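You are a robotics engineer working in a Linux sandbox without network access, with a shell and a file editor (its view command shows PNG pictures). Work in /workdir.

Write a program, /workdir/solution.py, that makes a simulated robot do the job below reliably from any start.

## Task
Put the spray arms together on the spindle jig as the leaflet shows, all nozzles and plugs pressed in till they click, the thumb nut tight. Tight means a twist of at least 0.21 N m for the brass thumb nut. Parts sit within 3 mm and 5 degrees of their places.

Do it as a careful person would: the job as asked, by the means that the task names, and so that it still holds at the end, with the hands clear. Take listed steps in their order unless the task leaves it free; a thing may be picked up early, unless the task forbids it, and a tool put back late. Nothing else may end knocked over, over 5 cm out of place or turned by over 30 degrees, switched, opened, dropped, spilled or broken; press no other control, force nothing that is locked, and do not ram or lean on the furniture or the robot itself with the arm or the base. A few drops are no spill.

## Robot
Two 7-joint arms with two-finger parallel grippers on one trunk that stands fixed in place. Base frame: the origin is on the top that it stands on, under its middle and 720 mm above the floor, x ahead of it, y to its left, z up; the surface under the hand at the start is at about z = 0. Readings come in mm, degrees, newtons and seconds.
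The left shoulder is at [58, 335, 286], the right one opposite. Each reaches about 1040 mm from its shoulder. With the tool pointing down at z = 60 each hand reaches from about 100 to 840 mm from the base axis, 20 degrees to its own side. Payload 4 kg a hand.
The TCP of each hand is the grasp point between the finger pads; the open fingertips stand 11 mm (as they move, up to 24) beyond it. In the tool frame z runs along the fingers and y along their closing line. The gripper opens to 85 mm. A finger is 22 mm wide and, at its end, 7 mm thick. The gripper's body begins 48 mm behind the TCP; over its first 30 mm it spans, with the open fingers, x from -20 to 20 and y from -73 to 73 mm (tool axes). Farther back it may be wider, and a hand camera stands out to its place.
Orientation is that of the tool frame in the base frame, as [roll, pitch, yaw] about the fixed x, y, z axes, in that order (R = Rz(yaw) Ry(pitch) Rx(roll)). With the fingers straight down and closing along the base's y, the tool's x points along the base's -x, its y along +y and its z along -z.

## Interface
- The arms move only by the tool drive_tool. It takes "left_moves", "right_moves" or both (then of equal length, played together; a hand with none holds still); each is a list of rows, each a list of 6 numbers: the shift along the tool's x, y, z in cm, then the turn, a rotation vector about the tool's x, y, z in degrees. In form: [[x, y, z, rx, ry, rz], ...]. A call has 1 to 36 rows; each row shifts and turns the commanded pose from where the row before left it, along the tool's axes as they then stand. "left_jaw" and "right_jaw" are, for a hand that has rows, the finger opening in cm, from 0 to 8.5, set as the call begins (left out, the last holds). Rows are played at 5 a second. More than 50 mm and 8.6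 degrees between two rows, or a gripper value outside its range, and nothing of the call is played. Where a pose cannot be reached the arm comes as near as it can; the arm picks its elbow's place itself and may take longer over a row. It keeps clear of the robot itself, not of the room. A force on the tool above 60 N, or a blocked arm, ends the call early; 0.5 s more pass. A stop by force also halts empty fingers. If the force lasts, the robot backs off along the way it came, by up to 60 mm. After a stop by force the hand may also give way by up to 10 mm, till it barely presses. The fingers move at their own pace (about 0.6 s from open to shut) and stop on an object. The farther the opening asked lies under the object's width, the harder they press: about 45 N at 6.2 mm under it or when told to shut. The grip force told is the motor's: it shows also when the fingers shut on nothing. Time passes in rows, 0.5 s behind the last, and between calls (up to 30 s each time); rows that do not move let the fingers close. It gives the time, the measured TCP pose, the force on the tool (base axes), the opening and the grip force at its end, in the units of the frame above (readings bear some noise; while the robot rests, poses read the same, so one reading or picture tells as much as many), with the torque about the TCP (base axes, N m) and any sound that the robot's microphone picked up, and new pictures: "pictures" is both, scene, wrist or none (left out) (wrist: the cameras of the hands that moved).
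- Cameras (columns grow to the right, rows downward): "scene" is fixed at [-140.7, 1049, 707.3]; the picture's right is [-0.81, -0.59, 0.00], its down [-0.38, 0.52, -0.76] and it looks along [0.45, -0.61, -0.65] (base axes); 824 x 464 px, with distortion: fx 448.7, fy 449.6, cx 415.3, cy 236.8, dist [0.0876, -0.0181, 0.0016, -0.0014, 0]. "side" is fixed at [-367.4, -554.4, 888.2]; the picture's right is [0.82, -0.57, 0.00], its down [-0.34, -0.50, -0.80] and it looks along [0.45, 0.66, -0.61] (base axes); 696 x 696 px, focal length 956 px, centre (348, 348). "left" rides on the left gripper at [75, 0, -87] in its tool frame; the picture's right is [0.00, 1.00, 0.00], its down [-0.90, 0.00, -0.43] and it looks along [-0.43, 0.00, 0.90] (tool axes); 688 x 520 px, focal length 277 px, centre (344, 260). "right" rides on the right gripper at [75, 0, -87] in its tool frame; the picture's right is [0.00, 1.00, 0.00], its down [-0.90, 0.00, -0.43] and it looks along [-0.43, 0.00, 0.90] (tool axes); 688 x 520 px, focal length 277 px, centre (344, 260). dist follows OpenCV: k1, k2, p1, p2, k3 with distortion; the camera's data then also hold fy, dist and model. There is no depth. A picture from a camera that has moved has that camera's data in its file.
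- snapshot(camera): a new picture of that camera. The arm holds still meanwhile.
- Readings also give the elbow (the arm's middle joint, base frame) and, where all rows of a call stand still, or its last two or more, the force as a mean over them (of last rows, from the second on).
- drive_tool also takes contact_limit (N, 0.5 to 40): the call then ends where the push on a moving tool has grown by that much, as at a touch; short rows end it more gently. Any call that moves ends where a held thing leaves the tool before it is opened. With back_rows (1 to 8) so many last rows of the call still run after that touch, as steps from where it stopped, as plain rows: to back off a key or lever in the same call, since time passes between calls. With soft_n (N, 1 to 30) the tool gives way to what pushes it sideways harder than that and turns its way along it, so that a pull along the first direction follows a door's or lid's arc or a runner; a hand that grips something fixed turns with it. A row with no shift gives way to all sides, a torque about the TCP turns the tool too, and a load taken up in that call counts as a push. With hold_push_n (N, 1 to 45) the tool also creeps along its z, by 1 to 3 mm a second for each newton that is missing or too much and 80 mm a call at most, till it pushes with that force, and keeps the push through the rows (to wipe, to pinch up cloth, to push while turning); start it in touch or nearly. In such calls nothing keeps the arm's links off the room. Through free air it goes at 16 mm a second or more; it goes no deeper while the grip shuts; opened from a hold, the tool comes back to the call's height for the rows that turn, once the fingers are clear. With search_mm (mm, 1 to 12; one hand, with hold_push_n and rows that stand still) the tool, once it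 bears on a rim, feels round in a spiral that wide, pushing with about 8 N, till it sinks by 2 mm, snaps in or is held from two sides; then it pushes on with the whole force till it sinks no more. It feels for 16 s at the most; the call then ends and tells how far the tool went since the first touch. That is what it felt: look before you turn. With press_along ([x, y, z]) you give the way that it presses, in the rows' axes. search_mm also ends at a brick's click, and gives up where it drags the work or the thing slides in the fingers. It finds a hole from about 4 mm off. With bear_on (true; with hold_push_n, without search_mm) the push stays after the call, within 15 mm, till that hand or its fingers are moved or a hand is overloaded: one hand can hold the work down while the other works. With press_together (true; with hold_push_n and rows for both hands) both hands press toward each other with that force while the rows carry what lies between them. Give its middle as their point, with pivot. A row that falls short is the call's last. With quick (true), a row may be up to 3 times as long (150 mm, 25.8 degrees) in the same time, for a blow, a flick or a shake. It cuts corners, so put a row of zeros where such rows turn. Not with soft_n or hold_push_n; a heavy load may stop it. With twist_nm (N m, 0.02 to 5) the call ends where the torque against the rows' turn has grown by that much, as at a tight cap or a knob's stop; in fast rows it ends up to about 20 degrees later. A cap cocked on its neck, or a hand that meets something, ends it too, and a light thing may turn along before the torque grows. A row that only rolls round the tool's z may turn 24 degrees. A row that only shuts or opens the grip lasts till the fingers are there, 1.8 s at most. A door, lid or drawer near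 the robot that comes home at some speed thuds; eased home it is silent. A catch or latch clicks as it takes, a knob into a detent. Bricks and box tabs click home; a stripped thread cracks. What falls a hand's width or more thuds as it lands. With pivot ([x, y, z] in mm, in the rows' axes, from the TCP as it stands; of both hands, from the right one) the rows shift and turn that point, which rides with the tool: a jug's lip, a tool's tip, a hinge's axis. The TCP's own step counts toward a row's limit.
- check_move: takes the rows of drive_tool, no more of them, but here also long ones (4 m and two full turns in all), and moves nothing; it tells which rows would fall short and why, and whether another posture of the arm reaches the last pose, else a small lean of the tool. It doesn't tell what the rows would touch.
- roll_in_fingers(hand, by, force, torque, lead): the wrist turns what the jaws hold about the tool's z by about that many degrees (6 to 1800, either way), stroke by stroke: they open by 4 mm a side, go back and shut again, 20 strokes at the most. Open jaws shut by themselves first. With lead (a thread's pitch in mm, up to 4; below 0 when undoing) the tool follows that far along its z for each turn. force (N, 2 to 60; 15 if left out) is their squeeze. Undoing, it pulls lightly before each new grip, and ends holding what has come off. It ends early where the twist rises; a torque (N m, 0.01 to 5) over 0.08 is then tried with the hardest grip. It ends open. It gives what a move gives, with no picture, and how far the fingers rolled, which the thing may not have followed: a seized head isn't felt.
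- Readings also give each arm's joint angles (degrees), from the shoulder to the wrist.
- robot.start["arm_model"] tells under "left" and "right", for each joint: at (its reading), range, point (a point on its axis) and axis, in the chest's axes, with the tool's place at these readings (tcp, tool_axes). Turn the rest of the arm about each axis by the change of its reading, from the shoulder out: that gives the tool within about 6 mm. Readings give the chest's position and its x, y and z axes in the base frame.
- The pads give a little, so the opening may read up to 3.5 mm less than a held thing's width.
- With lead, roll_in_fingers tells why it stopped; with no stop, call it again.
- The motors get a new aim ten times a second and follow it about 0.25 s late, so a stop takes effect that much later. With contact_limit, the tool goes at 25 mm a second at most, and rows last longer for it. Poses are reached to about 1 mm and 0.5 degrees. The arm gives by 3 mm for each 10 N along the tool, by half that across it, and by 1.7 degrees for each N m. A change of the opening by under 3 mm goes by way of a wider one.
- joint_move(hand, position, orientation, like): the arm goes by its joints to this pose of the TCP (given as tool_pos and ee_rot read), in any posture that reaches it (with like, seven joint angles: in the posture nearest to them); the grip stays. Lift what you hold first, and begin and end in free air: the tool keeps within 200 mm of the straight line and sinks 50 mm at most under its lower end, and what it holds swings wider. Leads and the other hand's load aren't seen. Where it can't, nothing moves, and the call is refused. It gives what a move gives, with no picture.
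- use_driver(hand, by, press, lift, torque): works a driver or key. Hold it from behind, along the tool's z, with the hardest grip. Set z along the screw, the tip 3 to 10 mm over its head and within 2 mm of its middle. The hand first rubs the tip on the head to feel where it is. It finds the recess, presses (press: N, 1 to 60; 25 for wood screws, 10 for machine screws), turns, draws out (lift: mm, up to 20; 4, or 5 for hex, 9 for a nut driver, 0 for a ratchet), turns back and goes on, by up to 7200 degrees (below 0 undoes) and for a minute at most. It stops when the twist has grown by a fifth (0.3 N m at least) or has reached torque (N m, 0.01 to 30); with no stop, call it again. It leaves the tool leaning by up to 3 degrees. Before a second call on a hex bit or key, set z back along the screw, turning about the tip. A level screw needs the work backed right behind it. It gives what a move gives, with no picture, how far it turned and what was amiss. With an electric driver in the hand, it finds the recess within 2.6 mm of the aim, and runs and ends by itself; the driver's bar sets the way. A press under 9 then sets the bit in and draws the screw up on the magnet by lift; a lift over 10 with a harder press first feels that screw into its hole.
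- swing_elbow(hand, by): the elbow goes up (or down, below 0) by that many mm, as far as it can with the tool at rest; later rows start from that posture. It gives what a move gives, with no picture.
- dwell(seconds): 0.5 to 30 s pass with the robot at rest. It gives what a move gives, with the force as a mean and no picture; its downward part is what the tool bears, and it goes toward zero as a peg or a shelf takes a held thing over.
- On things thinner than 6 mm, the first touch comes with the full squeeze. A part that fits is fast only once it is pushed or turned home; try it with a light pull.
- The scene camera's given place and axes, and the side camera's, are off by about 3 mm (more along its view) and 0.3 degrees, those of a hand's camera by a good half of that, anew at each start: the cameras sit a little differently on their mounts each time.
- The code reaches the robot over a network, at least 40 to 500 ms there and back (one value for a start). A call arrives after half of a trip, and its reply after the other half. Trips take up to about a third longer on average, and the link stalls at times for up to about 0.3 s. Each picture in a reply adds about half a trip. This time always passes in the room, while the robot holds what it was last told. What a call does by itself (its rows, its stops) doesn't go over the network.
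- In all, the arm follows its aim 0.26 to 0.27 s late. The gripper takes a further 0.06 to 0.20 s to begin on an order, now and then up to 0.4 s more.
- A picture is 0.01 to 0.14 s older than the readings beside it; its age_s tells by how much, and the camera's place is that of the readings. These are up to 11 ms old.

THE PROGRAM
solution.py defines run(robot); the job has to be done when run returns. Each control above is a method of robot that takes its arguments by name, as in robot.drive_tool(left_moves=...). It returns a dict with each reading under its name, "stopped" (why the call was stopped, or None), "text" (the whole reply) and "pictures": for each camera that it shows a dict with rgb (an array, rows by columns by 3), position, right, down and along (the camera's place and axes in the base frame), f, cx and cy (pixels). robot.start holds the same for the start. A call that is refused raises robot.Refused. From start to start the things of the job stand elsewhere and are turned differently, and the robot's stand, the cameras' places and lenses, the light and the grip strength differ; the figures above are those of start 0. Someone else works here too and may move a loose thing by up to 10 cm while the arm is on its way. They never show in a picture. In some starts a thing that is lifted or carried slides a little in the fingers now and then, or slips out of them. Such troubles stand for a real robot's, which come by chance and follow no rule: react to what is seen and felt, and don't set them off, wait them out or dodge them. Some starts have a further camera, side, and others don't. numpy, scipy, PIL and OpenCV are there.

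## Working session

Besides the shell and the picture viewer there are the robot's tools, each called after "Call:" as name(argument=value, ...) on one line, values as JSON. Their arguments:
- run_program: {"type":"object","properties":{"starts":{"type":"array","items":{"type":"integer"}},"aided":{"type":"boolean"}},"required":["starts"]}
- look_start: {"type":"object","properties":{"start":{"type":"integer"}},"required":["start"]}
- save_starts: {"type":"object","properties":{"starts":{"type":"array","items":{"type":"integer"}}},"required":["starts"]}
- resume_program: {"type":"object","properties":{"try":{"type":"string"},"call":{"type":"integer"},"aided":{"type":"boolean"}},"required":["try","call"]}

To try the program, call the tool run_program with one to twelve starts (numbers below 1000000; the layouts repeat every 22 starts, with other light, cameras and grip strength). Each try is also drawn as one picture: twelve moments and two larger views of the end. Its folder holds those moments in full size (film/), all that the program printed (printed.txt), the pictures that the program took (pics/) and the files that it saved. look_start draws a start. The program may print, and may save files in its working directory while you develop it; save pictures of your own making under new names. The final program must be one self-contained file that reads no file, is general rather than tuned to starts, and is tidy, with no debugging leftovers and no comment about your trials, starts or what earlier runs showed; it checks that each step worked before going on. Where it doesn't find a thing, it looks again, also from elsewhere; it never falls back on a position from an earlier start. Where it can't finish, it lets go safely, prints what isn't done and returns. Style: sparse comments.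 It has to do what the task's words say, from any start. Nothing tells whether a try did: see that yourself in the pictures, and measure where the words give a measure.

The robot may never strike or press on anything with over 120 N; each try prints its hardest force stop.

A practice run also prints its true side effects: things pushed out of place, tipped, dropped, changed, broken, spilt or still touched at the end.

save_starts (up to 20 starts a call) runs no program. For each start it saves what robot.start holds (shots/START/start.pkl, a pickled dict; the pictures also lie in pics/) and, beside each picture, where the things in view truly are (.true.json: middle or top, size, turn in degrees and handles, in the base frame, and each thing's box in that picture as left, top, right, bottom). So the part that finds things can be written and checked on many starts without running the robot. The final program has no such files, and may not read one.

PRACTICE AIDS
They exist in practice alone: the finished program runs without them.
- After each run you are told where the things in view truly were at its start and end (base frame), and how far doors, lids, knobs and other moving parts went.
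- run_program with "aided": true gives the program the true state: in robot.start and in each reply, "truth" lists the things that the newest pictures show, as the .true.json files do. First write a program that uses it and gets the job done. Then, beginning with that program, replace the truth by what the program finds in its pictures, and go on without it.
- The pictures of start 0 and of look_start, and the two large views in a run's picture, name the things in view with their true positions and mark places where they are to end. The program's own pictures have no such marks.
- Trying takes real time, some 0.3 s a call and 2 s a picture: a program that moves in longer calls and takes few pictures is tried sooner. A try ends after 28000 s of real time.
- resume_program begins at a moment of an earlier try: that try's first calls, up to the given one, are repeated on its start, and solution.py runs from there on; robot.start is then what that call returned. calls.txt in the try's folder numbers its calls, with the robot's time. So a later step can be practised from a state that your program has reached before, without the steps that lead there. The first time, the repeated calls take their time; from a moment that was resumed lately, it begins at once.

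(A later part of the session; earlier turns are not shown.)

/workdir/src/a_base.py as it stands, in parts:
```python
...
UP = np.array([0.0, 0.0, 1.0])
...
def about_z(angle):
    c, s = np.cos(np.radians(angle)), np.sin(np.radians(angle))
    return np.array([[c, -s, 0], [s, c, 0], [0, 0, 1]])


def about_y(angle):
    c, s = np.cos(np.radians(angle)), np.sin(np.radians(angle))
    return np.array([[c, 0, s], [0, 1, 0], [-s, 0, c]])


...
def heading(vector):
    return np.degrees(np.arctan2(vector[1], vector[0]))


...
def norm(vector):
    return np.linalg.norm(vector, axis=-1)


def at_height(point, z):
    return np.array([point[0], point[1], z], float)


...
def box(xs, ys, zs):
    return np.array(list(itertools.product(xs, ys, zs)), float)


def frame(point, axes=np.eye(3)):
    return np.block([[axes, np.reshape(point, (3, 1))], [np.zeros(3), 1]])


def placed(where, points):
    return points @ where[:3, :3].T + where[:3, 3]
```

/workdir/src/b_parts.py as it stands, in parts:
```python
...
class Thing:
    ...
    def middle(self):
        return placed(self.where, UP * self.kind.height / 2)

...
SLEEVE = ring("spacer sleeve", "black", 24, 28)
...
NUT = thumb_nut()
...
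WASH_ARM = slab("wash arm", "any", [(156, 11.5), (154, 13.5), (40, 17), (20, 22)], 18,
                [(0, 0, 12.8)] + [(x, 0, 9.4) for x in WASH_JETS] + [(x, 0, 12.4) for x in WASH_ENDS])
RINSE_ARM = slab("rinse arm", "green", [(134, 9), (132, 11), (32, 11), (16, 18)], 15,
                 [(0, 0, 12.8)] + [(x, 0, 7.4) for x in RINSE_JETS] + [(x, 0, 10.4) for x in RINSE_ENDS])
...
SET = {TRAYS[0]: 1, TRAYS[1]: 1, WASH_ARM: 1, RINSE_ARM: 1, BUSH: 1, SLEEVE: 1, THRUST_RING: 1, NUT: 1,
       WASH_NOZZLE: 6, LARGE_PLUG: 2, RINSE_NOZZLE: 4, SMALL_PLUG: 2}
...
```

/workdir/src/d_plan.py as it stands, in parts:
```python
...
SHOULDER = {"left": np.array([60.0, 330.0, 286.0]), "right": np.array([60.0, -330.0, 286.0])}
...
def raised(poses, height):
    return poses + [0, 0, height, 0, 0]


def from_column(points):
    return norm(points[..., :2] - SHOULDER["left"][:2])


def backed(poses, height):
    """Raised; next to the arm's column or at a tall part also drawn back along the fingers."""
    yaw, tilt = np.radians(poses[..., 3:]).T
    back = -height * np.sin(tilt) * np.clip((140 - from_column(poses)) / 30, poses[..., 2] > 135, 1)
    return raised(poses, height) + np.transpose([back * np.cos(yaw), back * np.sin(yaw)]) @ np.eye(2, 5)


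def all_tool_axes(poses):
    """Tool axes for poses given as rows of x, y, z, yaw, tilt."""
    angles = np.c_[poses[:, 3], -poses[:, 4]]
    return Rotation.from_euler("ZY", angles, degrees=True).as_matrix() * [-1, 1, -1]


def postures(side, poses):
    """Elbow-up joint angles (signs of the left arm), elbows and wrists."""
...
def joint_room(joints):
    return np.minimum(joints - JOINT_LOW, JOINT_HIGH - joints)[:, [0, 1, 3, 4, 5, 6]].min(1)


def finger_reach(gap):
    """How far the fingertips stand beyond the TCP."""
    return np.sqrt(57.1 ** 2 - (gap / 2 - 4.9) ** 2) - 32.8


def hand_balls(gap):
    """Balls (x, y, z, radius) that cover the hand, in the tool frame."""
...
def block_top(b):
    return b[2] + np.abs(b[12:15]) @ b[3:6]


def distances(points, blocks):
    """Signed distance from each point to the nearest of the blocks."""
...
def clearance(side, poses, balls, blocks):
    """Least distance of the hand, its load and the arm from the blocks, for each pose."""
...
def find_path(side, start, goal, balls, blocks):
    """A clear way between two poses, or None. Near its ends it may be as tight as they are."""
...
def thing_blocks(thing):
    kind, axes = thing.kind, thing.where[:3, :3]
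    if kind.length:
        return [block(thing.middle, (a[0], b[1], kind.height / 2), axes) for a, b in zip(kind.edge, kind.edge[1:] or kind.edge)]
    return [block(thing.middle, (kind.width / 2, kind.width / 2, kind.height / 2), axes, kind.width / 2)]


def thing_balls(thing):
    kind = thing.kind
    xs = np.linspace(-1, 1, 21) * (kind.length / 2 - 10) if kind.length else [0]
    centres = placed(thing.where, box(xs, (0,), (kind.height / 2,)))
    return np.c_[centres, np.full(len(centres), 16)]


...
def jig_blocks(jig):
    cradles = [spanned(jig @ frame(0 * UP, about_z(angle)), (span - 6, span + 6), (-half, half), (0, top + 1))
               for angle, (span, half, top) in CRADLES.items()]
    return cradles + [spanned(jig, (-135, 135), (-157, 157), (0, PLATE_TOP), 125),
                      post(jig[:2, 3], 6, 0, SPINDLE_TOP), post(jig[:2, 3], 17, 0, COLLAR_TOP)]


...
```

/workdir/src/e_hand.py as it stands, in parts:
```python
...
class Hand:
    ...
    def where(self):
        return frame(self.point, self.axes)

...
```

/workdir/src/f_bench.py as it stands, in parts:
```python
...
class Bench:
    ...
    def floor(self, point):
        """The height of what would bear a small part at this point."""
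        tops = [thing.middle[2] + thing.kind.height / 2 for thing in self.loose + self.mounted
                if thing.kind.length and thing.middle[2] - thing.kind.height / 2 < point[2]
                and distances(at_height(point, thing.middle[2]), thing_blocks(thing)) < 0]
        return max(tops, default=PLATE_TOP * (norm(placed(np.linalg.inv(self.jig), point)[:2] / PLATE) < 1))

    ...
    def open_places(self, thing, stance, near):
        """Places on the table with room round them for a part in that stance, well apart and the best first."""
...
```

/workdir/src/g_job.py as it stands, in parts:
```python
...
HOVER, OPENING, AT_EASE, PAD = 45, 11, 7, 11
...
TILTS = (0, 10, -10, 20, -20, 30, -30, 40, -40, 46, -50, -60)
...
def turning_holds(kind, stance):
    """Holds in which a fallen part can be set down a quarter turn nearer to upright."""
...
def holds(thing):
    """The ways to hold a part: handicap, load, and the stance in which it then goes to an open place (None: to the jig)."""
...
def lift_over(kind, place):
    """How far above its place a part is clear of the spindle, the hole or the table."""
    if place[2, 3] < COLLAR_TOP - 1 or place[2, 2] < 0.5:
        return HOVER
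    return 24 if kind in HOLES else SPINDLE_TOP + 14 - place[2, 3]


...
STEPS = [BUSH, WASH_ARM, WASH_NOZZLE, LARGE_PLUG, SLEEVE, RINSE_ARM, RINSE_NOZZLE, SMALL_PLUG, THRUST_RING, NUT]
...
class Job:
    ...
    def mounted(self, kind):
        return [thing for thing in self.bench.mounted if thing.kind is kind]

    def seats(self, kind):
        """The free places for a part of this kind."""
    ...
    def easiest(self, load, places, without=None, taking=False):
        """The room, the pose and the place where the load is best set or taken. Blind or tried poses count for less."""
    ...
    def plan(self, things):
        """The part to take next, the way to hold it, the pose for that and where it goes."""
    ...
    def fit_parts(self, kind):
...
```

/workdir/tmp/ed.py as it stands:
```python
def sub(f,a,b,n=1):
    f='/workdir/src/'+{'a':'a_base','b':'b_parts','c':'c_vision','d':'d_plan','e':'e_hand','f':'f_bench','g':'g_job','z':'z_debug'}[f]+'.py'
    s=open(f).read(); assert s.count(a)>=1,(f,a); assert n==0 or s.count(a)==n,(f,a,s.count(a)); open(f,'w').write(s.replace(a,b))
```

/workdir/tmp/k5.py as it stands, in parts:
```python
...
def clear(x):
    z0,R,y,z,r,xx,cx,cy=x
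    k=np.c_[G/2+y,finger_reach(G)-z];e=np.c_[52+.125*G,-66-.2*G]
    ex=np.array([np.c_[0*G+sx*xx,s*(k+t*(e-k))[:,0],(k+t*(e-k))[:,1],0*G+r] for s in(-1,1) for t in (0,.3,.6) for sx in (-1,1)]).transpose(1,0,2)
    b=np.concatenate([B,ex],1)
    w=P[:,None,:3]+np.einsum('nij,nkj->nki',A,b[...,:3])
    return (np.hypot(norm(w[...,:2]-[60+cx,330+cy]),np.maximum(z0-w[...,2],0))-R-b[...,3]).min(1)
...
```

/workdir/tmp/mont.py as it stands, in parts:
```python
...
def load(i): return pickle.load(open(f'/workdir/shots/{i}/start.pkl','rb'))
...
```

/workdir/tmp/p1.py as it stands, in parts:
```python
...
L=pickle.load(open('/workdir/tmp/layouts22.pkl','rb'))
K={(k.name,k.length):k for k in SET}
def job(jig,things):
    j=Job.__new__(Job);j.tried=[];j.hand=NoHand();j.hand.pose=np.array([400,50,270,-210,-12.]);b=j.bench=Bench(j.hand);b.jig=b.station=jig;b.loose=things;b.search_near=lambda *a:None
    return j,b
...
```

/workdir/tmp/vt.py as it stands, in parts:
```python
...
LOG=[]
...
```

```bash
cd /workdir/tmp; cat > mc.py <<'E'
from p1 import *
def sample(seed):
    rng=np.random.default_rng(seed);s=int(rng.integers(22));jig,ts=L[s]
    j,b=job(jig,[Thing(K[n,l],w) for n,l,w in ts])
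    order=[k for k in STEPS for _ in range(SET[k])]
    n=rng.choice([i for i,k in enumerate(order) if not k.length]);kind=order[n]
    for i,k in enumerate(order[:n+1]):
        own=sorted([t for t in b.loose if t.kind is k],key=lambda t:from_column(t.middle))
        src=own[0].middle if own else np.array([400,50,0.])
        if own: b.loose.remove(own[0])
        seat=j.seats(k)[0]
        if i<n: b.mounted.append(Thing(k,seat))
    p=(src+rng.uniform()*(seat[:3,3]-src))[:2]
    stance=rng.choice([0,1,-1],p=[.8,.08,.12]) if kind.stem else rng.choice([0,1],p=[.6,.4]) if kind is SLEEVE else 1
    if kind is NUT: stance=rng.choice([1,-1])
    a=rng.uniform(0,360);d=rng.exponential(70 if stance==0 else 30);yaw=a+90+rng.normal()*15
    def make(p,yaw,z):
        return Thing(kind,frame(np.r_[p,z+(kind.height if stance else kind.width)/2],about_z(yaw)@about_y(90-90*stance))@frame(-UP*kind.height/2))
    def gap(t,z):
        pts=placed(t.where,np.vstack(kind.solids));return distances(pts,[x for x in blocks if block_top(x)>z+1]).min()
    blocks=b.blocks()
    for _ in range(200):
        z=b.floor(np.r_[p,15])
        if gap(make(p,yaw,z),z)>0: break
        p=p+rng.normal(size=2)*12
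    for _ in range(int(d/2)):
        q=p+2*about_z(a)[:2,0];z2=min(z,b.floor(np.r_[q,15]))
        if z2<z: q=q+16*about_z(a)[:2,0]
        if gap(make(q,yaw,z2),z2)<0: break
        p,z=q,z2
    return s,j,b,make(p,yaw,z)
def solve(j,b,t,paths=True):
    out=[];b.loose.append(t)
    for rep in range(5):
        LOG.clear()
        try: thing,load,pose,places=j.plan([t])
        except Trouble as e: return out+['NOROOM']
        j.hand.pose=np.r_[t.middle[:2]*.3+[280,230],230,heading(t.middle-SHOULDER['left'])+100,0]
        out.append(LOG[-1][4])
        if paths and find_path('left',j.hand.pose,backed(pose,HOVER),hand_balls(load.width+OPENING),b.blocks()) is None: return out+['NOPATH1']
        j.hand.pose=backed(pose,HOVER);b.loose.remove(thing)
        r2,p2,seat=j.easiest(load,places or j.seats(t.kind));lift=lift_over(t.kind,seat);j.tried.append(p2)
        if paths and find_path('left',j.hand.pose,raised(p2,lift),np.r_[hand_balls(load.width),thing_balls(load)],b.blocks()) is None: return out+['NOPATH2']
        if not places: return out
        t=Thing(t.kind,seat);b.loose.append(t)
    return out+['LOOP']
if __name__=='__main__':
    seeds=range(int(sys.argv[1]),int(sys.argv[2]),2) if len(sys.argv)==3 else map(int,sys.argv[1:])
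    for seed in seeds:
        s,j,b,t=sample(seed);t0=time.time();o=solve(j,b,t)
        print(seed,'L',s,t.kind.name,'abs',t.middle.round(),'jig',(t.middle-b.jig[:3,3])[:2].round(),'st',t.stance,round(heading(t.where[:,2])),o,round(time.time()-t0),flush=True)
E
timeout 560 python mc.py 0 400 > mc0.txt 2>&1 & timeout 560 python mc.py 1 400 > mc1.txt 2>&1; wait; cat mc0.txt mc1.txt | wc -l; cat mc0.txt mc1.txt | grep -E "NO|LOOP|Error"
```

```text
400
8 L 15 wash nozzle abs [355. 162.  18.] jig [  10. -108.] st 0 11 ['NOROOM'] 1
12 L 13 wash nozzle abs [339. 242.  18.] jig [ -6. -28.] st 0 136 ['NOROOM'] 1
14 L 3 small end plug abs [197. 348.   9.] jig [-149.  -21.] st 0 58 ['NOROOM'] 2
28 L 14 small end plug abs [499. 310.   9.] jig [154. -60.] st 0 116 ['NOROOM'] 2
32 L 19 wash nozzle abs [222. 568.   8.] jig [-123.  248.] st 0 179 [np.float64(7.0), np.float64(7.0), np.float64(7.0), np.float64(7.0), np.float64(7.0), 'LOOP'] 1
36 L 8 wash nozzle abs [258. 652.  25.] jig [-37. 332.] st -1 -123 [np.float64(7.0), np.float64(7.0), np.float64(7.0), np.float64(7.0), np.float64(7.0), 'LOOP'] 2
44 L 14 wash nozzle abs [202. 423.   8.] jig [-143.   53.] st 0 88 ['NOROOM'] 2
50 L 17 small end plug abs [224. 359.  19.] jig [-121.  -11.] st 0 78 ['NOROOM'] 2
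54 L 6 wash nozzle abs [371. 443.   8.] jig [ 26. 173.] st 0 -43 [np.float64(6.7), np.float64(7.0), np.float64(7.0), np.float64(7.0), np.float64(7.0), 'LOOP'] 3
56 L 8 rinse nozzle abs [528. -19.  12.] jig [ 233. -339.] st -1 13 [np.float64(7.0), np.float64(7.0), np.float64(7.0), np.float64(7.0), np.float64(7.0), 'LOOP'] 3
58 L 11 wash nozzle abs [373. 478.  18.] jig [ 28. 108.] st 0 162 ['NOROOM'] 1
60 L 3 wash nozzle abs [694. 704.   8.] jig [349. 335.] st 0 103 ['NOROOM'] 1
62 L 9 rinse nozzle abs [122. 329.   7.] jig [-174.   59.] st 0 -171 ['NOROOM'] 1
68 L 10 large end plug abs [342. 543.  10.] jig [ -4. 173.] st 0 -32 [np.float64(6.1), np.float64(7.0), np.float64(7.0), np.float64(7.0), np.float64(7.0), 'LOOP'] 3
70 L 14 wash nozzle abs [498. 523.   8.] jig [153. 153.] st 0 56 ['NOROOM'] 2
76 L 12 small end plug abs [273. 339.  19.] jig [-73. -31.] st 0 -34 [np.float64(3.7), np.float64(7.0), np.float64(7.0), np.float64(7.0), np.float64(7.0), 'LOOP'] 7
78 L 16 large end plug abs [329. 264.  20.] jig [ -16. -107.] st 0 26 ['NOROOM'] 2
82 L 15 thumb nut abs [359. 239.  19.] jig [ 14. -31.] st -1 -149 ['NOROOM'] 0
88 L 11 wash nozzle abs [272. 393.  18.] jig [-73.  24.] st 0 -8 [np.float64(7.0), np.float64(7.0), np.float64(7.0), np.float64(7.0), np.float64(7.0), 'LOOP'] 2
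92 L 9 rinse nozzle abs [ -3. 164.   7.] jig [-298. -106.] st 0 -133 [np.float64(7.0), np.float64(7.0), np.float64(7.0), np.float64(7.0), np.float64(7.0), 'LOOP'] 6
94 L 0 wash nozzle abs [382. 327.  18.] jig [87.  7.] st 0 105 ['NOROOM'] 1
98 L 7 thrust ring abs [385. 239.  14.] jig [ 40. -31.] st 1 0 ['NOROOM'] 1
104 L 15 small end plug abs [500. 181.   9.] jig [155. -89.] st 0 136 ['NOROOM'] 1
108 L 0 small end plug abs [430. 231.   9.] jig [135. -89.] st 0 -127 ['NOROOM'] 2
112 L 4 wash nozzle abs [331. 354.  18.] jig [-15.  85.] st 0 130 ['NOROOM'] 1
116 L 5 wash nozzle abs [316. 403.  22.] jig [-29. 133.] st -1 92 ['NOROOM'] 0
118 L 8 thrust ring abs [281. 291.  14.] jig [-14. -28.] st 1 0 ['NOROOM'] 1
122 L 18 small end plug abs [151. 256.   9.] jig [-144.  -64.] st 0 164 ['NOROOM'] 1
124 L 19 small end plug abs [193. 280.  12.] jig [-152.  -40.] st -1 8 ['NOROOM'] 0
132 L 18 wash nozzle abs [274. 339.  18.] jig [-21.  19.] st 0 29 ['NOROOM'] 1
136 L 21 wash nozzle abs [ 43. 567.   8.] jig [-252.  248.] st 0 -138 [np.float64(7.0), np.float64(7.0), np.float64(7.0), np.float64(7.0), np.float64(7.0), 'LOOP'] 1
138 L 14 rinse nozzle abs [226. 353.  17.] jig [-119.  -17.] st 0 81 ['NOROOM'] 2
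140 L 13 rinse nozzle abs [303. 411.  17.] jig [-42. 141.] st 0 177 [np.float64(2.1), np.float64(7.0), np.float64(7.0), np.float64(7.0), np.float64(7.0), 'LOOP'] 3
144 L 6 small end plug abs [111. 193.   9.] jig [-235.  -77.] st 0 127 [np.float64(7.0), np.float64(7.0), np.float64(7.0), np.float64(7.0), np.float64(7.0), 'LOOP'] 4
146 L 19 small end plug abs [113. 264.   9.] jig [-231.  -56.] st 0 -154 [np.float64(7.0), np.float64(7.0), np.float64(7.0), np.float64(7.0), np.float64(2.2), 'LOOP'] 4
154 L 6 rinse nozzle abs [198. 260.   7.] jig [-147.  -10.] st 0 152 ['NOROOM'] 2
156 L 21 wash nozzle abs [140. 527.   8.] jig [-155.  207.] st 0 118 [np.float64(7.0), np.float64(7.0), np.float64(7.0), np.float64(7.0), np.float64(7.0), 'LOOP'] 2
158 L 9 thumb nut abs [306. 169.  19.] jig [  10. -101.] st 1 0 ['NOROOM'] 1
162 L 11 wash nozzle abs [214. 478.   8.] jig [-131.  108.] st 0 36 [np.float64(6.8), np.float64(7.0), np.float64(7.0), np.float64(7.0), np.float64(7.0), 'LOOP'] 3
164 L 12 wash nozzle abs [199. 400.   8.] jig [-147.   30.] st 0 130 ['NOROOM'] 2
166 L 20 rinse nozzle abs [450. 271.   7.] jig [ 154. -149.] st 0 163 ['NOROOM'] 2
168 L 8 wash nozzle abs [515. 542.  12.] jig [220. 222.] st 1 0 ['NOROOM'] 1
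170 L 17 small end plug abs [227. 367.  22.] jig [-118.   -3.] st 1 0 ['NOROOM'] 1
172 L 7 wash nozzle abs [336. 378.  18.] jig [ -9. 108.] st 0 -175 ['NOROOM'] 2
180 L 5 rinse nozzle abs [332. 188.  17.] jig [-13. -82.] st 0 158 ['NOROOM'] 2
182 L 17 wash nozzle abs [267. 647.   8.] jig [-78. 277.] st 0 -152 [np.float64(7.0), np.float64(7.0), np.float64(7.0), np.float64(7.0), np.float64(7.0), 'LOOP'] 3
198 L 8 small end plug abs [ 98. 281.   9.] jig [-197.  -39.] st 0 -62 [np.float64(3.6), np.float64(7.0), np.float64(7.0), np.float64(7.0), np.float64(2.2), 'LOOP'] 4
200 L 0 rinse nozzle abs [249. 350.  17.] jig [-46.  30.] st 0 160 ['NOROOM'] 2
204 L 16 spacer sleeve abs [314. 420.  24.] jig [-31.  50.] st 1 0 ['NOROOM'] 1
216 L 21 thrust ring abs [318. 292.  14.] jig [ 22. -28.] st 1 0 ['NOROOM'] 1
218 L 12 thumb nut abs [324. 223.  19.] jig [ -21. -148.] st -1 159 [np.float64(0.6), np.float64(7.0), np.float64(7.0), np.float64(7.0), np.float64(7.0), 'LOOP'] 2
222 L 8 wash nozzle abs [378. 326.  18.] jig [83.  6.] st 0 36 ['NOROOM'] 2
240 L 19 rinse nozzle abs [ 80. 137.   7.] jig [-264. -182.] st 0 -130 [np.float64(7.0), np.float64(7.0), np.float64(6.7), np.float64(7.0), np.float64(6.7), 'LOOP'] 2
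242 L 16 wash nozzle abs [323. 356.  18.] jig [-22. -14.] st 0 121 ['NOROOM'] 1
244 L 21 wash nozzle abs [105. 376.   8.] jig [-191.   57.] st 0 -29 ['NOROOM'] 1
254 L 6 large end plug abs [313. 391.  20.] jig [-33. 121.] st 0 138 ['NOROOM'] 1
256 L 9 rinse nozzle abs [335. 268.  22.] jig [40. -2.] st -1 -122 ['NOROOM'] 0
262 L 16 small end plug abs [422. 156.  12.] jig [  77. -214.] st -1 24 [np.float64(7.0), np.float64(7.0), np.float64(7.0), np.float64(7.0), np.float64(7.0), 'LOOP'] 2
266 L 8 wash nozzle abs [312. 598.  12.] jig [ 18. 278.] st -1 173 [np.float64(3.1), np.float64(7.0), np.float64(7.0), np.float64(7.0), np.float64(7.0), 'LOOP'] 2
272 L 2 large end plug abs [183. 536.  10.] jig [-162.  166.] st 0 -33 [np.float64(7.0), np.float64(7.0), np.float64(7.0), np.float64(7.0), np.float64(7.0), 'LOOP'] 2
286 L 6 large end plug abs [303. 418.  20.] jig [-43. 148.] st 0 -131 [np.float64(2.2), np.float64(7.0), np.float64(7.0), np.float64(7.0), np.float64(7.0), 'LOOP'] 4
294 L 2 rinse nozzle abs [211. 352.  17.] jig [-134.  -19.] st 0 -169 ['NOROOM'] 2
298 L 10 spacer sleeve abs [316. 451.  22.] jig [-29.  80.] st 0 55 ['NOROOM'] 2
302 L 17 rinse nozzle abs [419. 280.  22.] jig [ 74. -90.] st -1 -44 [np.float64(7.0), np.float64(7.0), np.float64(7.0), np.float64(7.0), np.float64(7.0), 'LOOP'] 4
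304 L 16 rinse nozzle abs [258. 356.  17.] jig [-86. -14.] st 0 -53 ['NOROOM'] 2
306 L 17 wash nozzle abs [185. 474.   8.] jig [-160.  104.] st 0 20 [np.float64(3.2), np.float64(7.0), np.float64(7.0), np.float64(7.0), np.float64(7.0), 'LOOP'] 3
312 L 0 spacer sleeve abs [498. 329.  12.] jig [203.   9.] st 0 98 ['NOROOM'] 1
318 L 2 thumb nut abs [303. 312.  19.] jig [-42. -59.] st 1 0 ['NOROOM'] 1
330 L 11 thumb nut abs [359. 409.  19.] jig [14. 39.] st -1 27 ['NOROOM'] 0
332 L 9 wash nozzle abs [248. 319.  18.] jig [-48.  50.] st 0 -44 [np.float64(1.0), np.float64(7.0), np.float64(7.0), np.float64(7.0), np.float64(7.0), 'LOOP'] 3
334 L 13 large end plug abs [394. 464.  10.] jig [ 48. 194.] st 0 -163 [np.float64(7.0), np.float64(7.0), np.float64(7.0), np.float64(7.0), np.float64(7.0), 'LOOP'] 2
338 L 11 rinse nozzle abs [339. 264.  17.] jig [  -6. -106.] st 0 -50 ['NOROOM'] 2
340 L 1 small end plug abs [63. 16.  9.] jig [-282. -254.] st 0 -44 [np.float64(1.0), np.float64(7.0), np.float64(7.0), np.float64(7.0), np.float64(6.9), 'LOOP'] 2
348 L 5 wash nozzle abs [243. 432.   8.] jig [-102.  162.] st 0 -58 [np.float64(7.0), np.float64(7.0), np.float64(7.0), np.float64(7.0), np.float64(7.0), 'LOOP'] 1
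360 L 19 thrust ring abs [334. 276.  14.] jig [-11. -44.] st 1 0 ['NOROOM'] 1
368 L 21 wash nozzle abs [147. 539.   8.] jig [-149.  220.] st 0 -85 [np.float64(7.0), np.float64(7.0), np.float64(7.0), np.float64(7.0), np.float64(7.0), 'LOOP'] 1
372 L 13 rinse nozzle abs [317. 214.  17.] jig [-28. -56.] st 0 125 ['NOROOM'] 1
378 L 14 rinse nozzle abs [202. 313.   7.] jig [-143.  -57.] st 0 78 ['NOROOM'] 1
384 L 3 large end plug abs [352. 511.  20.] jig [  7. 142.] st 0 27 ['NOROOM'] 1
388 L 10 wash nozzle abs [325. 354.  18.] jig [-21. -17.] st 0 151 ['NOROOM'] 1
392 L 20 wash nozzle abs [423. 611.  12.] jig [127. 191.] st -1 175 [np.float64(7.0), np.float64(7.0), np.float64(7.0), np.float64(7.0), np.float64(7.0), 'LOOP'] 1
398 L 20 small end plug abs [ 42. 224.   9.] jig [-254. -196.] st 0 -82 [np.float64(6.3), np.float64(7.0), np.float64(7.0), np.float64(7.0), np.float64(2.2), 'LOOP'] 2
1 L 10 spacer sleeve abs [320. 406.  22.] jig [-26.  36.] st 0 78 ['NOROOM'] 2
5 L 14 small end plug abs [215. 341.  19.] jig [-130.  -29.] st 0 -165 ['NOROOM'] 2
7 L 20 rinse nozzle abs [223. 399.  17.] jig [-73. -21.] st 0 156 ['NOROOM'] 2
11 L 2 wash nozzle abs [265. 366.  18.] jig [-80.  -5.] st 0 92 ['NOROOM'] 2
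15 L 20 rinse nozzle abs [453. 399.   7.] jig [158. -21.] st 0 98 ['NOROOM'] 2
17 L 16 small end plug abs [181.  78.   9.] jig [-164. -293.] st 0 -137 [np.float64(6.9), np.float64(7.0), np.float64(7.0), np.float64(7.0), np.float64(7.0), 'LOOP'] 3
21 L 6 small end plug abs [201. 252.   9.] jig [-145.  -18.] st 0 110 ['NOROOM'] 2
27 L 0 rinse nozzle abs [314. 155.   7.] jig [  19. -165.] st 0 -156 ['NOROOM'] 2
35 L 2 wash nozzle abs [487. 605.  12.] jig [142. 234.] st -1 71 [np.float64(6.9), np.float64(7.0), np.float64(7.0), np.float64(7.0), np.float64(7.0), 'LOOP'] 2
47 L 2 rinse nozzle abs [493. 345.   7.] jig [148. -25.] st 0 115 ['NOROOM'] 2
59 L 17 rinse nozzle abs [236. 343.  17.] jig [-109.  -27.] st 0 -143 ['NOROOM'] 2
61 L 9 wash nozzle abs [318. 282.  18.] jig [22. 13.] st 0 -32 ['NOROOM'] 2
63 L 10 rinse nozzle abs [257. 369.  17.] jig [-88.  -1.] st 0 -72 ['NOROOM'] 2
67 L 17 large end plug abs [192. 444.  10.] jig [-153.   74.] st 0 -150 [np.float64(7.0), np.float64(7.0), np.float64(7.0), np.float64(7.0), np.float64(7.0), 'LOOP'] 2
75 L 14 wash nozzle abs [179. 439.   8.] jig [-166.   69.] st 0 -23 [np.float64(7.0), np.float64(7.0), np.float64(7.0), np.float64(7.0), np.float64(7.0), 'LOOP'] 1
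83 L 16 wash nozzle abs [522. 783.   8.] jig [177. 413.] st 0 -141 [np.float64(7.0), np.float64(7.0), np.float64(7.0), np.float64(7.0), np.float64(7.0), 'LOOP'] 1
89 L 18 rinse nozzle abs [264. 252.  17.] jig [-30. -68.] st 0 102 ['NOROOM'] 2
95 L 9 spacer sleeve abs [328. 286.  22.] jig [33. 17.] st 0 -112 ['NOROOM'] 2
105 L 6 rinse nozzle abs [257. 265.  17.] jig [-89.  -5.] st 0 -72 ['NOROOM'] 2
119 L 9 thumb nut abs [309. 168.  19.] jig [  13. -102.] st -1 14 ['NOROOM'] 0
129 L 12 wash nozzle abs [580. 652.  12.] jig [234. 282.] st -1 46 [np.float64(6.9), np.float64(7.0), np.float64(7.0), np.float64(7.0), np.float64(7.0), 'LOOP'] 2
131 L 10 rinse nozzle abs [218. 263.   7.] jig [-128. -107.] st 0 158 ['NOROOM'] 1
141 L 8 rinse nozzle abs [380. 319.  17.] jig [85. -1.] st 0 145 ['NOROOM'] 1
149 L 6 wash nozzle abs [181. 379.   8.] jig [-164.  109.] st 0 -19 ['NOROOM'] 1
155 L 2 wash nozzle abs [368. 468.  18.] jig [23. 98.] st 0 -80 ['NOROOM'] 2
157 L 0 wash nozzle abs [330. 316.  18.] jig [35. -4.] st 0 158 ['NOROOM'] 2
169 L 19 large end plug abs [382. 257.  20.] jig [ 37. -63.] st 0 -7 [np.float64(7.0), np.float64(7.0), np.float64(7.0), np.float64(7.0), np.float64(7.0), 'LOOP'] 2
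171 L 17 wash nozzle abs [279. 411.  18.] jig [-66.  41.] st 0 -168 [np.float64(7.0), np.float64(7.0), np.float64(7.0), np.float64(7.0), np.float64(7.0), 'LOOP'] 2
175 L 16 rinse nozzle abs [235. 343.  17.] jig [-110.  -27.] st 0 112 ['NOROOM'] 2
179 L 21 thrust ring abs [314. 285.  14.] jig [ 18. -35.] st 1 0 ['NOROOM'] 1
181 L 15 small end plug abs [46. 89.  9.] jig [-299. -181.] st 0 -40 [np.float64(2.6), np.float64(7.0), np.float64(7.0), np.float64(7.0), np.float64(7.0), 'LOOP'] 3
185 L 6 wash nozzle abs [379. 498.   8.] jig [ 34. 228.] st 0 -136 [np.float64(7.0), np.float64(7.0), np.float64(7.0), np.float64(7.0), np.float64(7.0), 'LOOP'] 1
191 L 2 thumb nut abs [342. 295.  19.] jig [ -4. -76.] st 1 0 ['NOROOM'] 1
199 L 9 rinse nozzle abs [267. 138.  17.] jig [ -29. -131.] st 0 126 ['NOROOM'] 1
203 L 6 small end plug abs [126. 299.   9.] jig [-219.   29.] st 0 -153 ['NOROOM'] 1
221 L 7 large end plug abs [685. 514.  12.] jig [340. 244.] st -1 -28 [np.float64(2.1), np.float64(7.0), np.float64(7.0), np.float64(7.0), np.float64(7.0), 'LOOP'] 4
223 L 7 small end plug abs [201.  82.   9.] jig [-143. -188.] st 0 -150 [np.float64(7.0), np.float64(7.0), np.float64(7.0), np.float64(7.0), np.float64(7.0), 'LOOP'] 1
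229 L 11 small end plug abs [466. 344.  19.] jig [121. -26.] st 0 -173 ['NOROOM'] 2
231 L 4 spacer sleeve abs [382. 281.  22.] jig [37. 11.] st 0 -135 ['NOROOM'] 1
233 L 2 wash nozzle abs [252. 350.  18.] jig [-93. -20.] st 0 -96 [np.float64(3.8), np.float64(7.0), np.float64(7.0), np.float64(7.0), np.float64(7.0), 'LOOP'] 2
235 L 14 large end plug abs [601. 788.  10.] jig [256. 418.] st 0 101 [np.float64(7.0), np.float64(7.0), np.float64(7.0), np.float64(7.0), np.float64(7.0), 'LOOP'] 2
251 L 2 spacer sleeve abs [245. 475.  22.] jig [-100.  105.] st 0 -136 [np.float64(7.0), np.float64(7.0), np.float64(7.0), np.float64(7.0), np.float64(7.0), 'LOOP'] 1
253 L 12 wash nozzle abs [304. 561.   8.] jig [-42. 191.] st 0 -35 [np.float64(7.0), np.float64(7.0), np.float64(7.0), np.float64(7.0), np.float64(7.0), 'LOOP'] 2
255 L 3 small end plug abs [122. 325.   9.] jig [-223.  -44.] st 0 -53 ['NOROOM'] 2
261 L 10 wash nozzle abs [445. 667.  12.] jig [ 99. 297.] st -1 157 [np.float64(6.9), np.float64(7.0), np.float64(7.0), np.float64(7.0), np.float64(7.0), 'LOOP'] 3
263 L 18 wash nozzle abs [531. 545.   8.] jig [237. 226.] st 0 -53 ['NOROOM'] 2
271 L 21 small end plug abs [145. 329.   9.] jig [-151.   10.] st 0 -179 ['NOROOM'] 2
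275 L 4 thrust ring abs [303. 218.  14.] jig [-43. -52.] st 1 0 ['NOROOM'] 1
289 L 14 small end plug abs [586. 142.   9.] jig [ 241. -228.] st 0 144 ['NOROOM'] 2
293 L 2 rinse nozzle abs [361. 347.  17.] jig [ 16. -23.] st 0 169 ['NOROOM'] 2
295 L 3 wash nozzle abs [427. 625.  12.] jig [ 81. 256.] st -1 44 [np.float64(6.9), np.float64(7.0), np.float64(7.0), np.float64(7.0), np.float64(7.0), 'LOOP'] 1
297 L 4 wash nozzle abs [146. 433.   8.] jig [-200.  163.] st 0 -155 [np.float64(7.0), np.float64(7.0), np.float64(7.0), np.float64(7.0), np.float64(7.0), 'LOOP'] 2
311 L 7 wash nozzle abs [261. 291.  18.] jig [-84.  22.] st 0 -28 [np.float64(7.0), np.float64(7.0), np.float64(7.0), np.float64(7.0), np.float64(7.0), 'LOOP'] 2
321 L 8 rinse nozzle abs [253. 213.  17.] jig [ -42. -107.] st 0 -11 ['NOROOM'] 2
333 L 6 thrust ring abs [341. 218.  14.] jig [ -5. -52.] st 1 0 ['NOROOM'] 1
339 L 0 wash nozzle abs [323. 464.  22.] jig [ 28. 144.] st -1 45 [np.float64(0.9), np.float64(7.0), np.float64(7.0), np.float64(7.0), np.float64(7.0), 'LOOP'] 2
341 L 20 rinse nozzle abs [143. 330.   7.] jig [-152.  -90.] st 0 70 [np.float64(1.0), np.float64(7.0), np.float64(7.0), np.float64(7.0), np.float64(7.0), 'LOOP'] 3
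347 L 15 wash nozzle abs [344. 376.  18.] jig [ -1. 106.] st 0 147 ['NOROOM'] 1
355 L 10 wash nozzle abs [267. 447.  18.] jig [-79.  76.] st 0 -97 [np.float64(7.0), np.float64(7.0), np.float64(7.0), np.float64(7.0), np.float64(7.0), 'LOOP'] 1
357 L 13 wash nozzle abs [280. 591.  21.] jig [-66. 321.] st 0 67 [np.float64(7.0), np.float64(7.0), np.float64(7.0), np.float64(7.0), np.float64(7.0), 'LOOP'] 1
363 L 1 thumb nut abs [379. 236.  19.] jig [ 34. -33.] st -1 56 ['NOROOM'] 0
375 L 6 thrust ring abs [376. 278.  14.] jig [30.  8.] st 1 0 ['NOROOM'] 1
391 L 3 bearing bush abs [265. 374.  16.] jig [-80.   4.] st 1 0 ['NOROOM'] 1
395 L 9 wash nozzle abs [138. 423.  12.] jig [-158.  153.] st -1 -89 [np.float64(7.0), np.float64(7.0), np.float64(7.0), np.float64(7.0), np.float64(7.0), 'LOOP'] 1
397 L 20 large end plug abs [225. 400.  20.] jig [-70. -20.] st 0 -142 ['NOROOM'] 2
```

```bash
cd /workdir/tmp
python - <<'E'
from ed import sub
sub('g','''def holds(thing):
''','''def holds(kind, stance, askew=False):
''')
sub('g','''    kind, stance = thing.kind, thing.stance
    ways = [(handicap + 4.5''','''    ways = [(handicap + FETCHING''')
sub('g','''    if stance < 1 and not thing.askew:''','''    if stance < 1 and not askew:''')
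sub('g','''    elif not thing.askew:''','''    elif not askew:''')
sub('g','HOVER, OPENING, AT_EASE, PAD = 45, 11, 7, 11','HOVER, OPENING, AT_EASE, PAD, FETCHING = 45, 11, 7, 11, 4.5')
sub('g','in holds(thing):','in holds(thing.kind, thing.stance, thing.askew):')
sub('g','goals[stance] = self.bench.open_places(thing, stance, thing.middle)','goals[stance] = self.handy_places(thing, stance)')
sub('g','''    def plan(self, things):''','''    def handy_places(self, thing, stance):
        """Open places for a part in that stance, if possible those from which its next step is easy."""
        places, seats = self.bench.open_places(thing, stance, thing.middle), self.seats(thing.kind)
        onward = [load for handicap, load, goal in holds(thing.kind, stance)
                  if handicap < FETCHING and (goal is not None or self.easiest(load, seats)[0] > 3)]
        return [place for place in places
                if any(self.easiest(load, [place], thing, taking=True)[0] > 5 for load in onward)] or places

    def plan(self, things):''')
E
grep -h NOROOM mc0.txt mc1.txt | cut -d' ' -f1 | sort -n > noroom.txt; grep -h LOOP mc0.txt mc1.txt | cut -d' ' -f1 > loop.txt; wc -l noroom.txt loop.txt
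sed -i 's/out.append(LOG\[-1\]\[4\])/out.append(float(LOG[-1][4]))/' mc.py
python mc.py $(head -24 loop.txt) > a0.txt & python mc.py $(tail -n +25 loop.txt) > a1.txt; wait; cat a0.txt a1.txt | grep -cE "NO|LOOP"; cat a0.txt a1.txt | grep -E "NO|LOOP" | head -8; awk '{print $NF}' a0.txt a1.txt | sort -n | tail -3
cat > mc2.py <<'E'
from mc import *
import vt
G=vt.__dict__
seeds=[int(x) for x in open('noroom.txt')]
def best_room(j,t):
    return max(j.easiest(load,[t.where],t,True)[0] for _,load,_ in holds(t.kind,t.stance))
mode=sys.argv[1];res={}
if 'o' in mode: G['OPENING']=5
if 'r' in mode:
    G['SHOULDER_L']=SHOULDER['left'];pp=G['postures']
    G['postures']=lambda side,poses: (lambda j,e,w:(j*[1,1,1,1,1,1,1],e,w))(*pp('right',poses))
    cl=G['clearance'];G['clearance']=lambda side,*a: cl('right',*a)
    G['backed']=raised
for seed in seeds:
    s,j,b,t=sample(seed);b.loose.append(t);res[seed]=best_room(j,t)
pickle.dump(res,open(f'mc2_{mode}.pkl','wb'))
v=np.array(list(res.values()));print(mode,len(v),[(x,int((v>x).sum())) for x in (0.5,-1,-2,-4)])
E
(python mc2.py x; python mc2.py r) & (python mc2.py o; python mc2.py ro); wait
```

```text
 91 noroom.txt
 56 loop.txt
147 total
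5
36 L 8 wash nozzle abs [258. 652.  25.] jig [-37. 332.] st -1 -123 [7.0, 7.0, 7.0, 7.0, 7.0, 'LOOP'] 10
136 L 21 wash nozzle abs [ 43. 567.   8.] jig [-252.  248.] st 0 -138 [7.0, 7.0, 7.0, 7.0, 7.0, 'LOOP'] 9
156 L 21 wash nozzle abs [140. 527.   8.] jig [-155.  207.] st 0 118 [7.0, 7.0, 7.0, 7.0, 7.0, 'LOOP'] 11
368 L 21 wash nozzle abs [147. 539.   8.] jig [-149.  220.] st 0 -85 [7.0, 7.0, 7.0, 7.0, 7.0, 'LOOP'] 7
395 L 9 wash nozzle abs [138. 423.  12.] jig [-158.  153.] st -1 -89 [7.0, 7.0, 7.0, 7.0, 7.0, 'LOOP'] 8
10
11
11
x 91 [(0.5, 0), (-1, 13), (-2, 23), (-4, 70)]
o 91 [(0.5, 1), (-1, 16), (-2, 27), (-4, 69)]
r 91 [(0.5, 11), (-1, 23), (-2, 28), (-4, 65)]
ro 91 [(0.5, 13), (-1, 26), (-2, 27), (-4, 64)]
```

```bash
cd /workdir/tmp; cat > mc3.py <<'E'
from mc import *
for seed in (136,36):
    s,j,b,t=sample(seed);b.loose.append(t)
    for rep in range(3):
        thing,load,pose,places=j.plan([t]);r2,p2,seat=j.easiest(load,places or j.seats(t.kind));j.tried.append(p2);b.loose.remove(t)
        t=Thing(t.kind,seat);b.loose.append(t);print(pose,p2,t.stance,len(places or []))
        if t.stance==0: print([ (round(j.easiest(l,[t.where],t,True)[0],1),round(j.easiest(l,j.handy_places(t,1),t)[0],1)) for h,l in turning_holds(t.kind,0)])
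E
python mc3.py | sed 's/np.float64//g'
```

```text
[  41.27  565.45   27.74 -138.24   15.  ] [ 37.95 658.27  27.74 -25.73  15.  ] 0 34
[((-46.2), (7.0)), ((7.0), (0.8)), ((7.0), (-3.0)), ((-35.6), (7.0)), ((-45.6), (7.0))]
[  39.43  657.56   25.72 -205.73   -0.  ] [  -0.44  717.92   25.72 -200.58   -0.  ] 0 34
[((-42.4), (7.0)), ((7.0), (6.4)), ((7.0), (-3.0)), ((-45.2), (7.0)), ((-35.2), (7.0))]
[   8.45  714.58   27.02 -200.58   40.  ] [ 358.9   689.17   25.99 -210.    -50.  ] 1 6
[257.73 651.97  38.72 -12.78  -0.  ] [ 314.52  539.88   25.72 -180.     -0.  ] -1 6
[314.52 539.88  25.72 -50.     0.  ] [ 394.52  540.     25.72 -180.     -0.  ] -1 6
[394.52 540.    25.72 -70.     0.  ] [ 434.43  600.06   25.72 -180.     -0.  ] -1 6
```

```bash
cd /workdir/tmp; python - <<'E'
from ed import sub
sub('f','len(chosen) < 6 and all(norm(spots[k] - spot) > 70 for spot in chosen)','len(chosen) < 16 and all(norm(spots[k] - spot) > 60 for spot in chosen)')
E
python mc.py 36 136 156 > a0.txt & python mc.py 368 395 54 > a1.txt; wait; cat a0.txt a1.txt | cut -d' ' -f1,14-
python - <<'E'
import sys; sys.argv=['x']
from mc import *
import cv2
im=np.full((760,900,3),255,np.uint8)
P=lambda p:(int(450+p[0]*1.6),int(380-p[1]*1.6))
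for bl in jig_blocks(np.eye(4))+[b for k,h in ((WASH_ARM,32),(RINSE_ARM,78)) for b in thing_blocks(Thing(k,frame(UP*h,about_z(90*(k is WASH_ARM)))))]:
    if bl[15]>100: cv2.ellipse(im,P((0,0)),(216,252),0,0,360,(0,0,0))
    else: cv2.polylines(im,[np.array([P(bl[:3]+bl[6:15].reshape(3,3)@(bl[3:6]*[a,b,0])) for a,b in ((1,1),(1,-1),(-1,-1),(-1,1))])],True,(120,120,120))
cv2.line(im,P((162,-210)),P((162,210)),(0,0,0))
for seed in map(int,open('noroom.txt')):
    s,j,b,t=sample(seed);w=np.linalg.inv(b.jig)@t.where;n=len(b.mounted)
    col=(255,0,0) if n<11 else (0,0,255)
    pts=np.array([P(p) for p in placed(w,np.vstack(t.kind.solids))]);cv2.polylines(im,[cv2.convexHull(pts)],True,col)
    cv2.putText(im,str(seed),P(w[:3,3]+[6,0,0]),0,0.35,col)
cv2.imwrite('a.png',im)
E
```

```text
36 st -1 -123 [7.0, 7.0, 7.0, 7.0, 7.0, 'LOOP'] 27
136 [-252.  248.] st 0 -138 [7.0, 7.0, 7.0] 5
156  207.] st 0 118 [7.0, 7.0] 1
368  220.] st 0 -85 [7.0, 7.0, 7.0] 6
395 153.] st -1 -89 [7.0, 7.0, 4.2, 7.0] 11
54 26. 173.] st 0 -43 [6.7, 7.0, 7.0] 7
```

View /workdir/tmp/a.png

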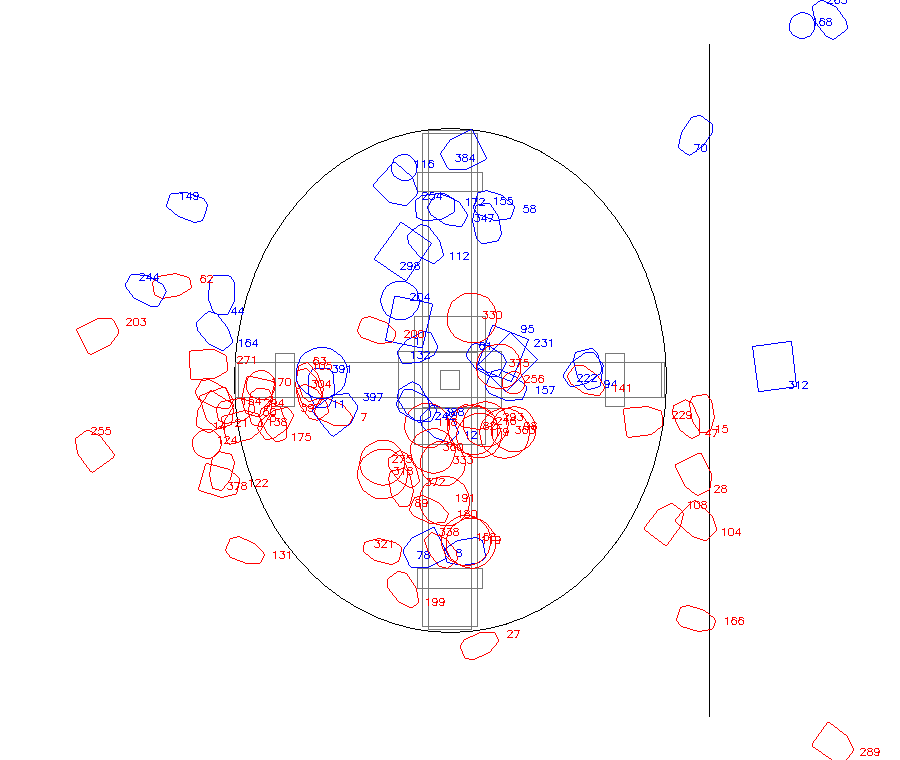

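```bash
cd /workdir/tmp; cat > mc4.py <<'E'
from mc import *
seeds=[int(x) for x in open('noroom.txt')][int(sys.argv[1])::2]
TIP=hand_balls(0)
def tip_poses(point):
    g=box(range(0,360,10),TILTS,(0,));poses=np.c_[np.zeros((len(g),3)),g[:,:2]]
    tips=np.c_[np.clip(1.5*poses[:,4],-PAD,PAD),0*g[:,0],np.full(len(g),finger_reach(0))]
    poses[:,:3]=point-np.einsum('nij,nj->ni',all_tool_axes(poses),tips)
    return poses
def stroke_room(point,shift,blocks):
    poses=tip_poses(point);room=np.full(len(poses),9.)
    for q in (poses,poses+np.r_[shift,0,0],poses+np.r_[shift/2,0,0],backed(poses,20),backed(poses,45)):
        k=room>0
        if not k.any(): break
        room[k]=np.minimum(room[k],np.minimum(joint_room(postures('left',q[k])[0])*2+3,clearance('left',q[k],TIP,blocks)))
    return room.max()
def graspable(j,t):
    hs=holds(t.kind,t.stance)
    return any(j.easiest(load,[t.where],t,True)[0]>1 for _,load,_ in hs[::3])
for seed in seeds:
    s,j,b,t=sample(seed);blocks=b.blocks();pts=placed(t.where,np.vstack(t.kind.solids));z0,z1=pts[:,2].min(),pts[:,2].max()
    tall=[x for x in blocks if block_top(x)>z0+1]
    under=distances(at_height(t.middle,41),[x for m in b.mounted if m.kind is WASH_ARM for x in thing_blocks(m)])
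    opts=[]
    for a in range(0,360,30):
        d=about_z(a)[:,0];free=[distances(pts+d*x,tall).min()>-1.5 for x in range(5,61,5)]
        n=int(np.cumprod(free).sum())*5
        if n>=20: opts.append((d,min(n,45)))
    res=set()
    for d,n in opts:
        back=-((pts-t.middle)@d).min()
        side=max(stroke_room(at_height(t.middle-d*(back+k),z0+3),d*(n+k-8),blocks+thing_blocks(t)*0) for k in (12,))
        head=placed(t.where,UP*(t.kind.stem+t.kind.height)/2)
        top=stroke_room(at_height(head,z1),d*n,blocks)
        if side>1 and 'side' not in res or top>1 and 'top' not in res:
            if graspable(j,Thing(t.kind,frame(d*n)@t.where)):
                if side>1: res.add('side')
                if top>1: res.add('top')
        if len(res)==2: break
    print(seed,'under' if under<-3 else 'open','+'.join(sorted(res)) or 'none',flush=True)
E
timeout 570 python mc4.py 0 > a0.txt & timeout 570 python mc4.py 1 > a1.txt; wait; cat a0.txt a1.txt | cut -d' ' -f2- | sort | uniq -c; cat a0.txt a1.txt | grep "open none" | cut -d' ' -f1 | tr '\n' ' '
```

```text
     37 open none
      1 open side
      9 open side+top
     27 open top
     17 under none
7 11 47 60 62 94 105 112 138 170 175 203 216 242 256 271 304 372 388 15 50 59 61 63 78 132 141 157 168 222 244 255 263 312 363 375 391 
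```

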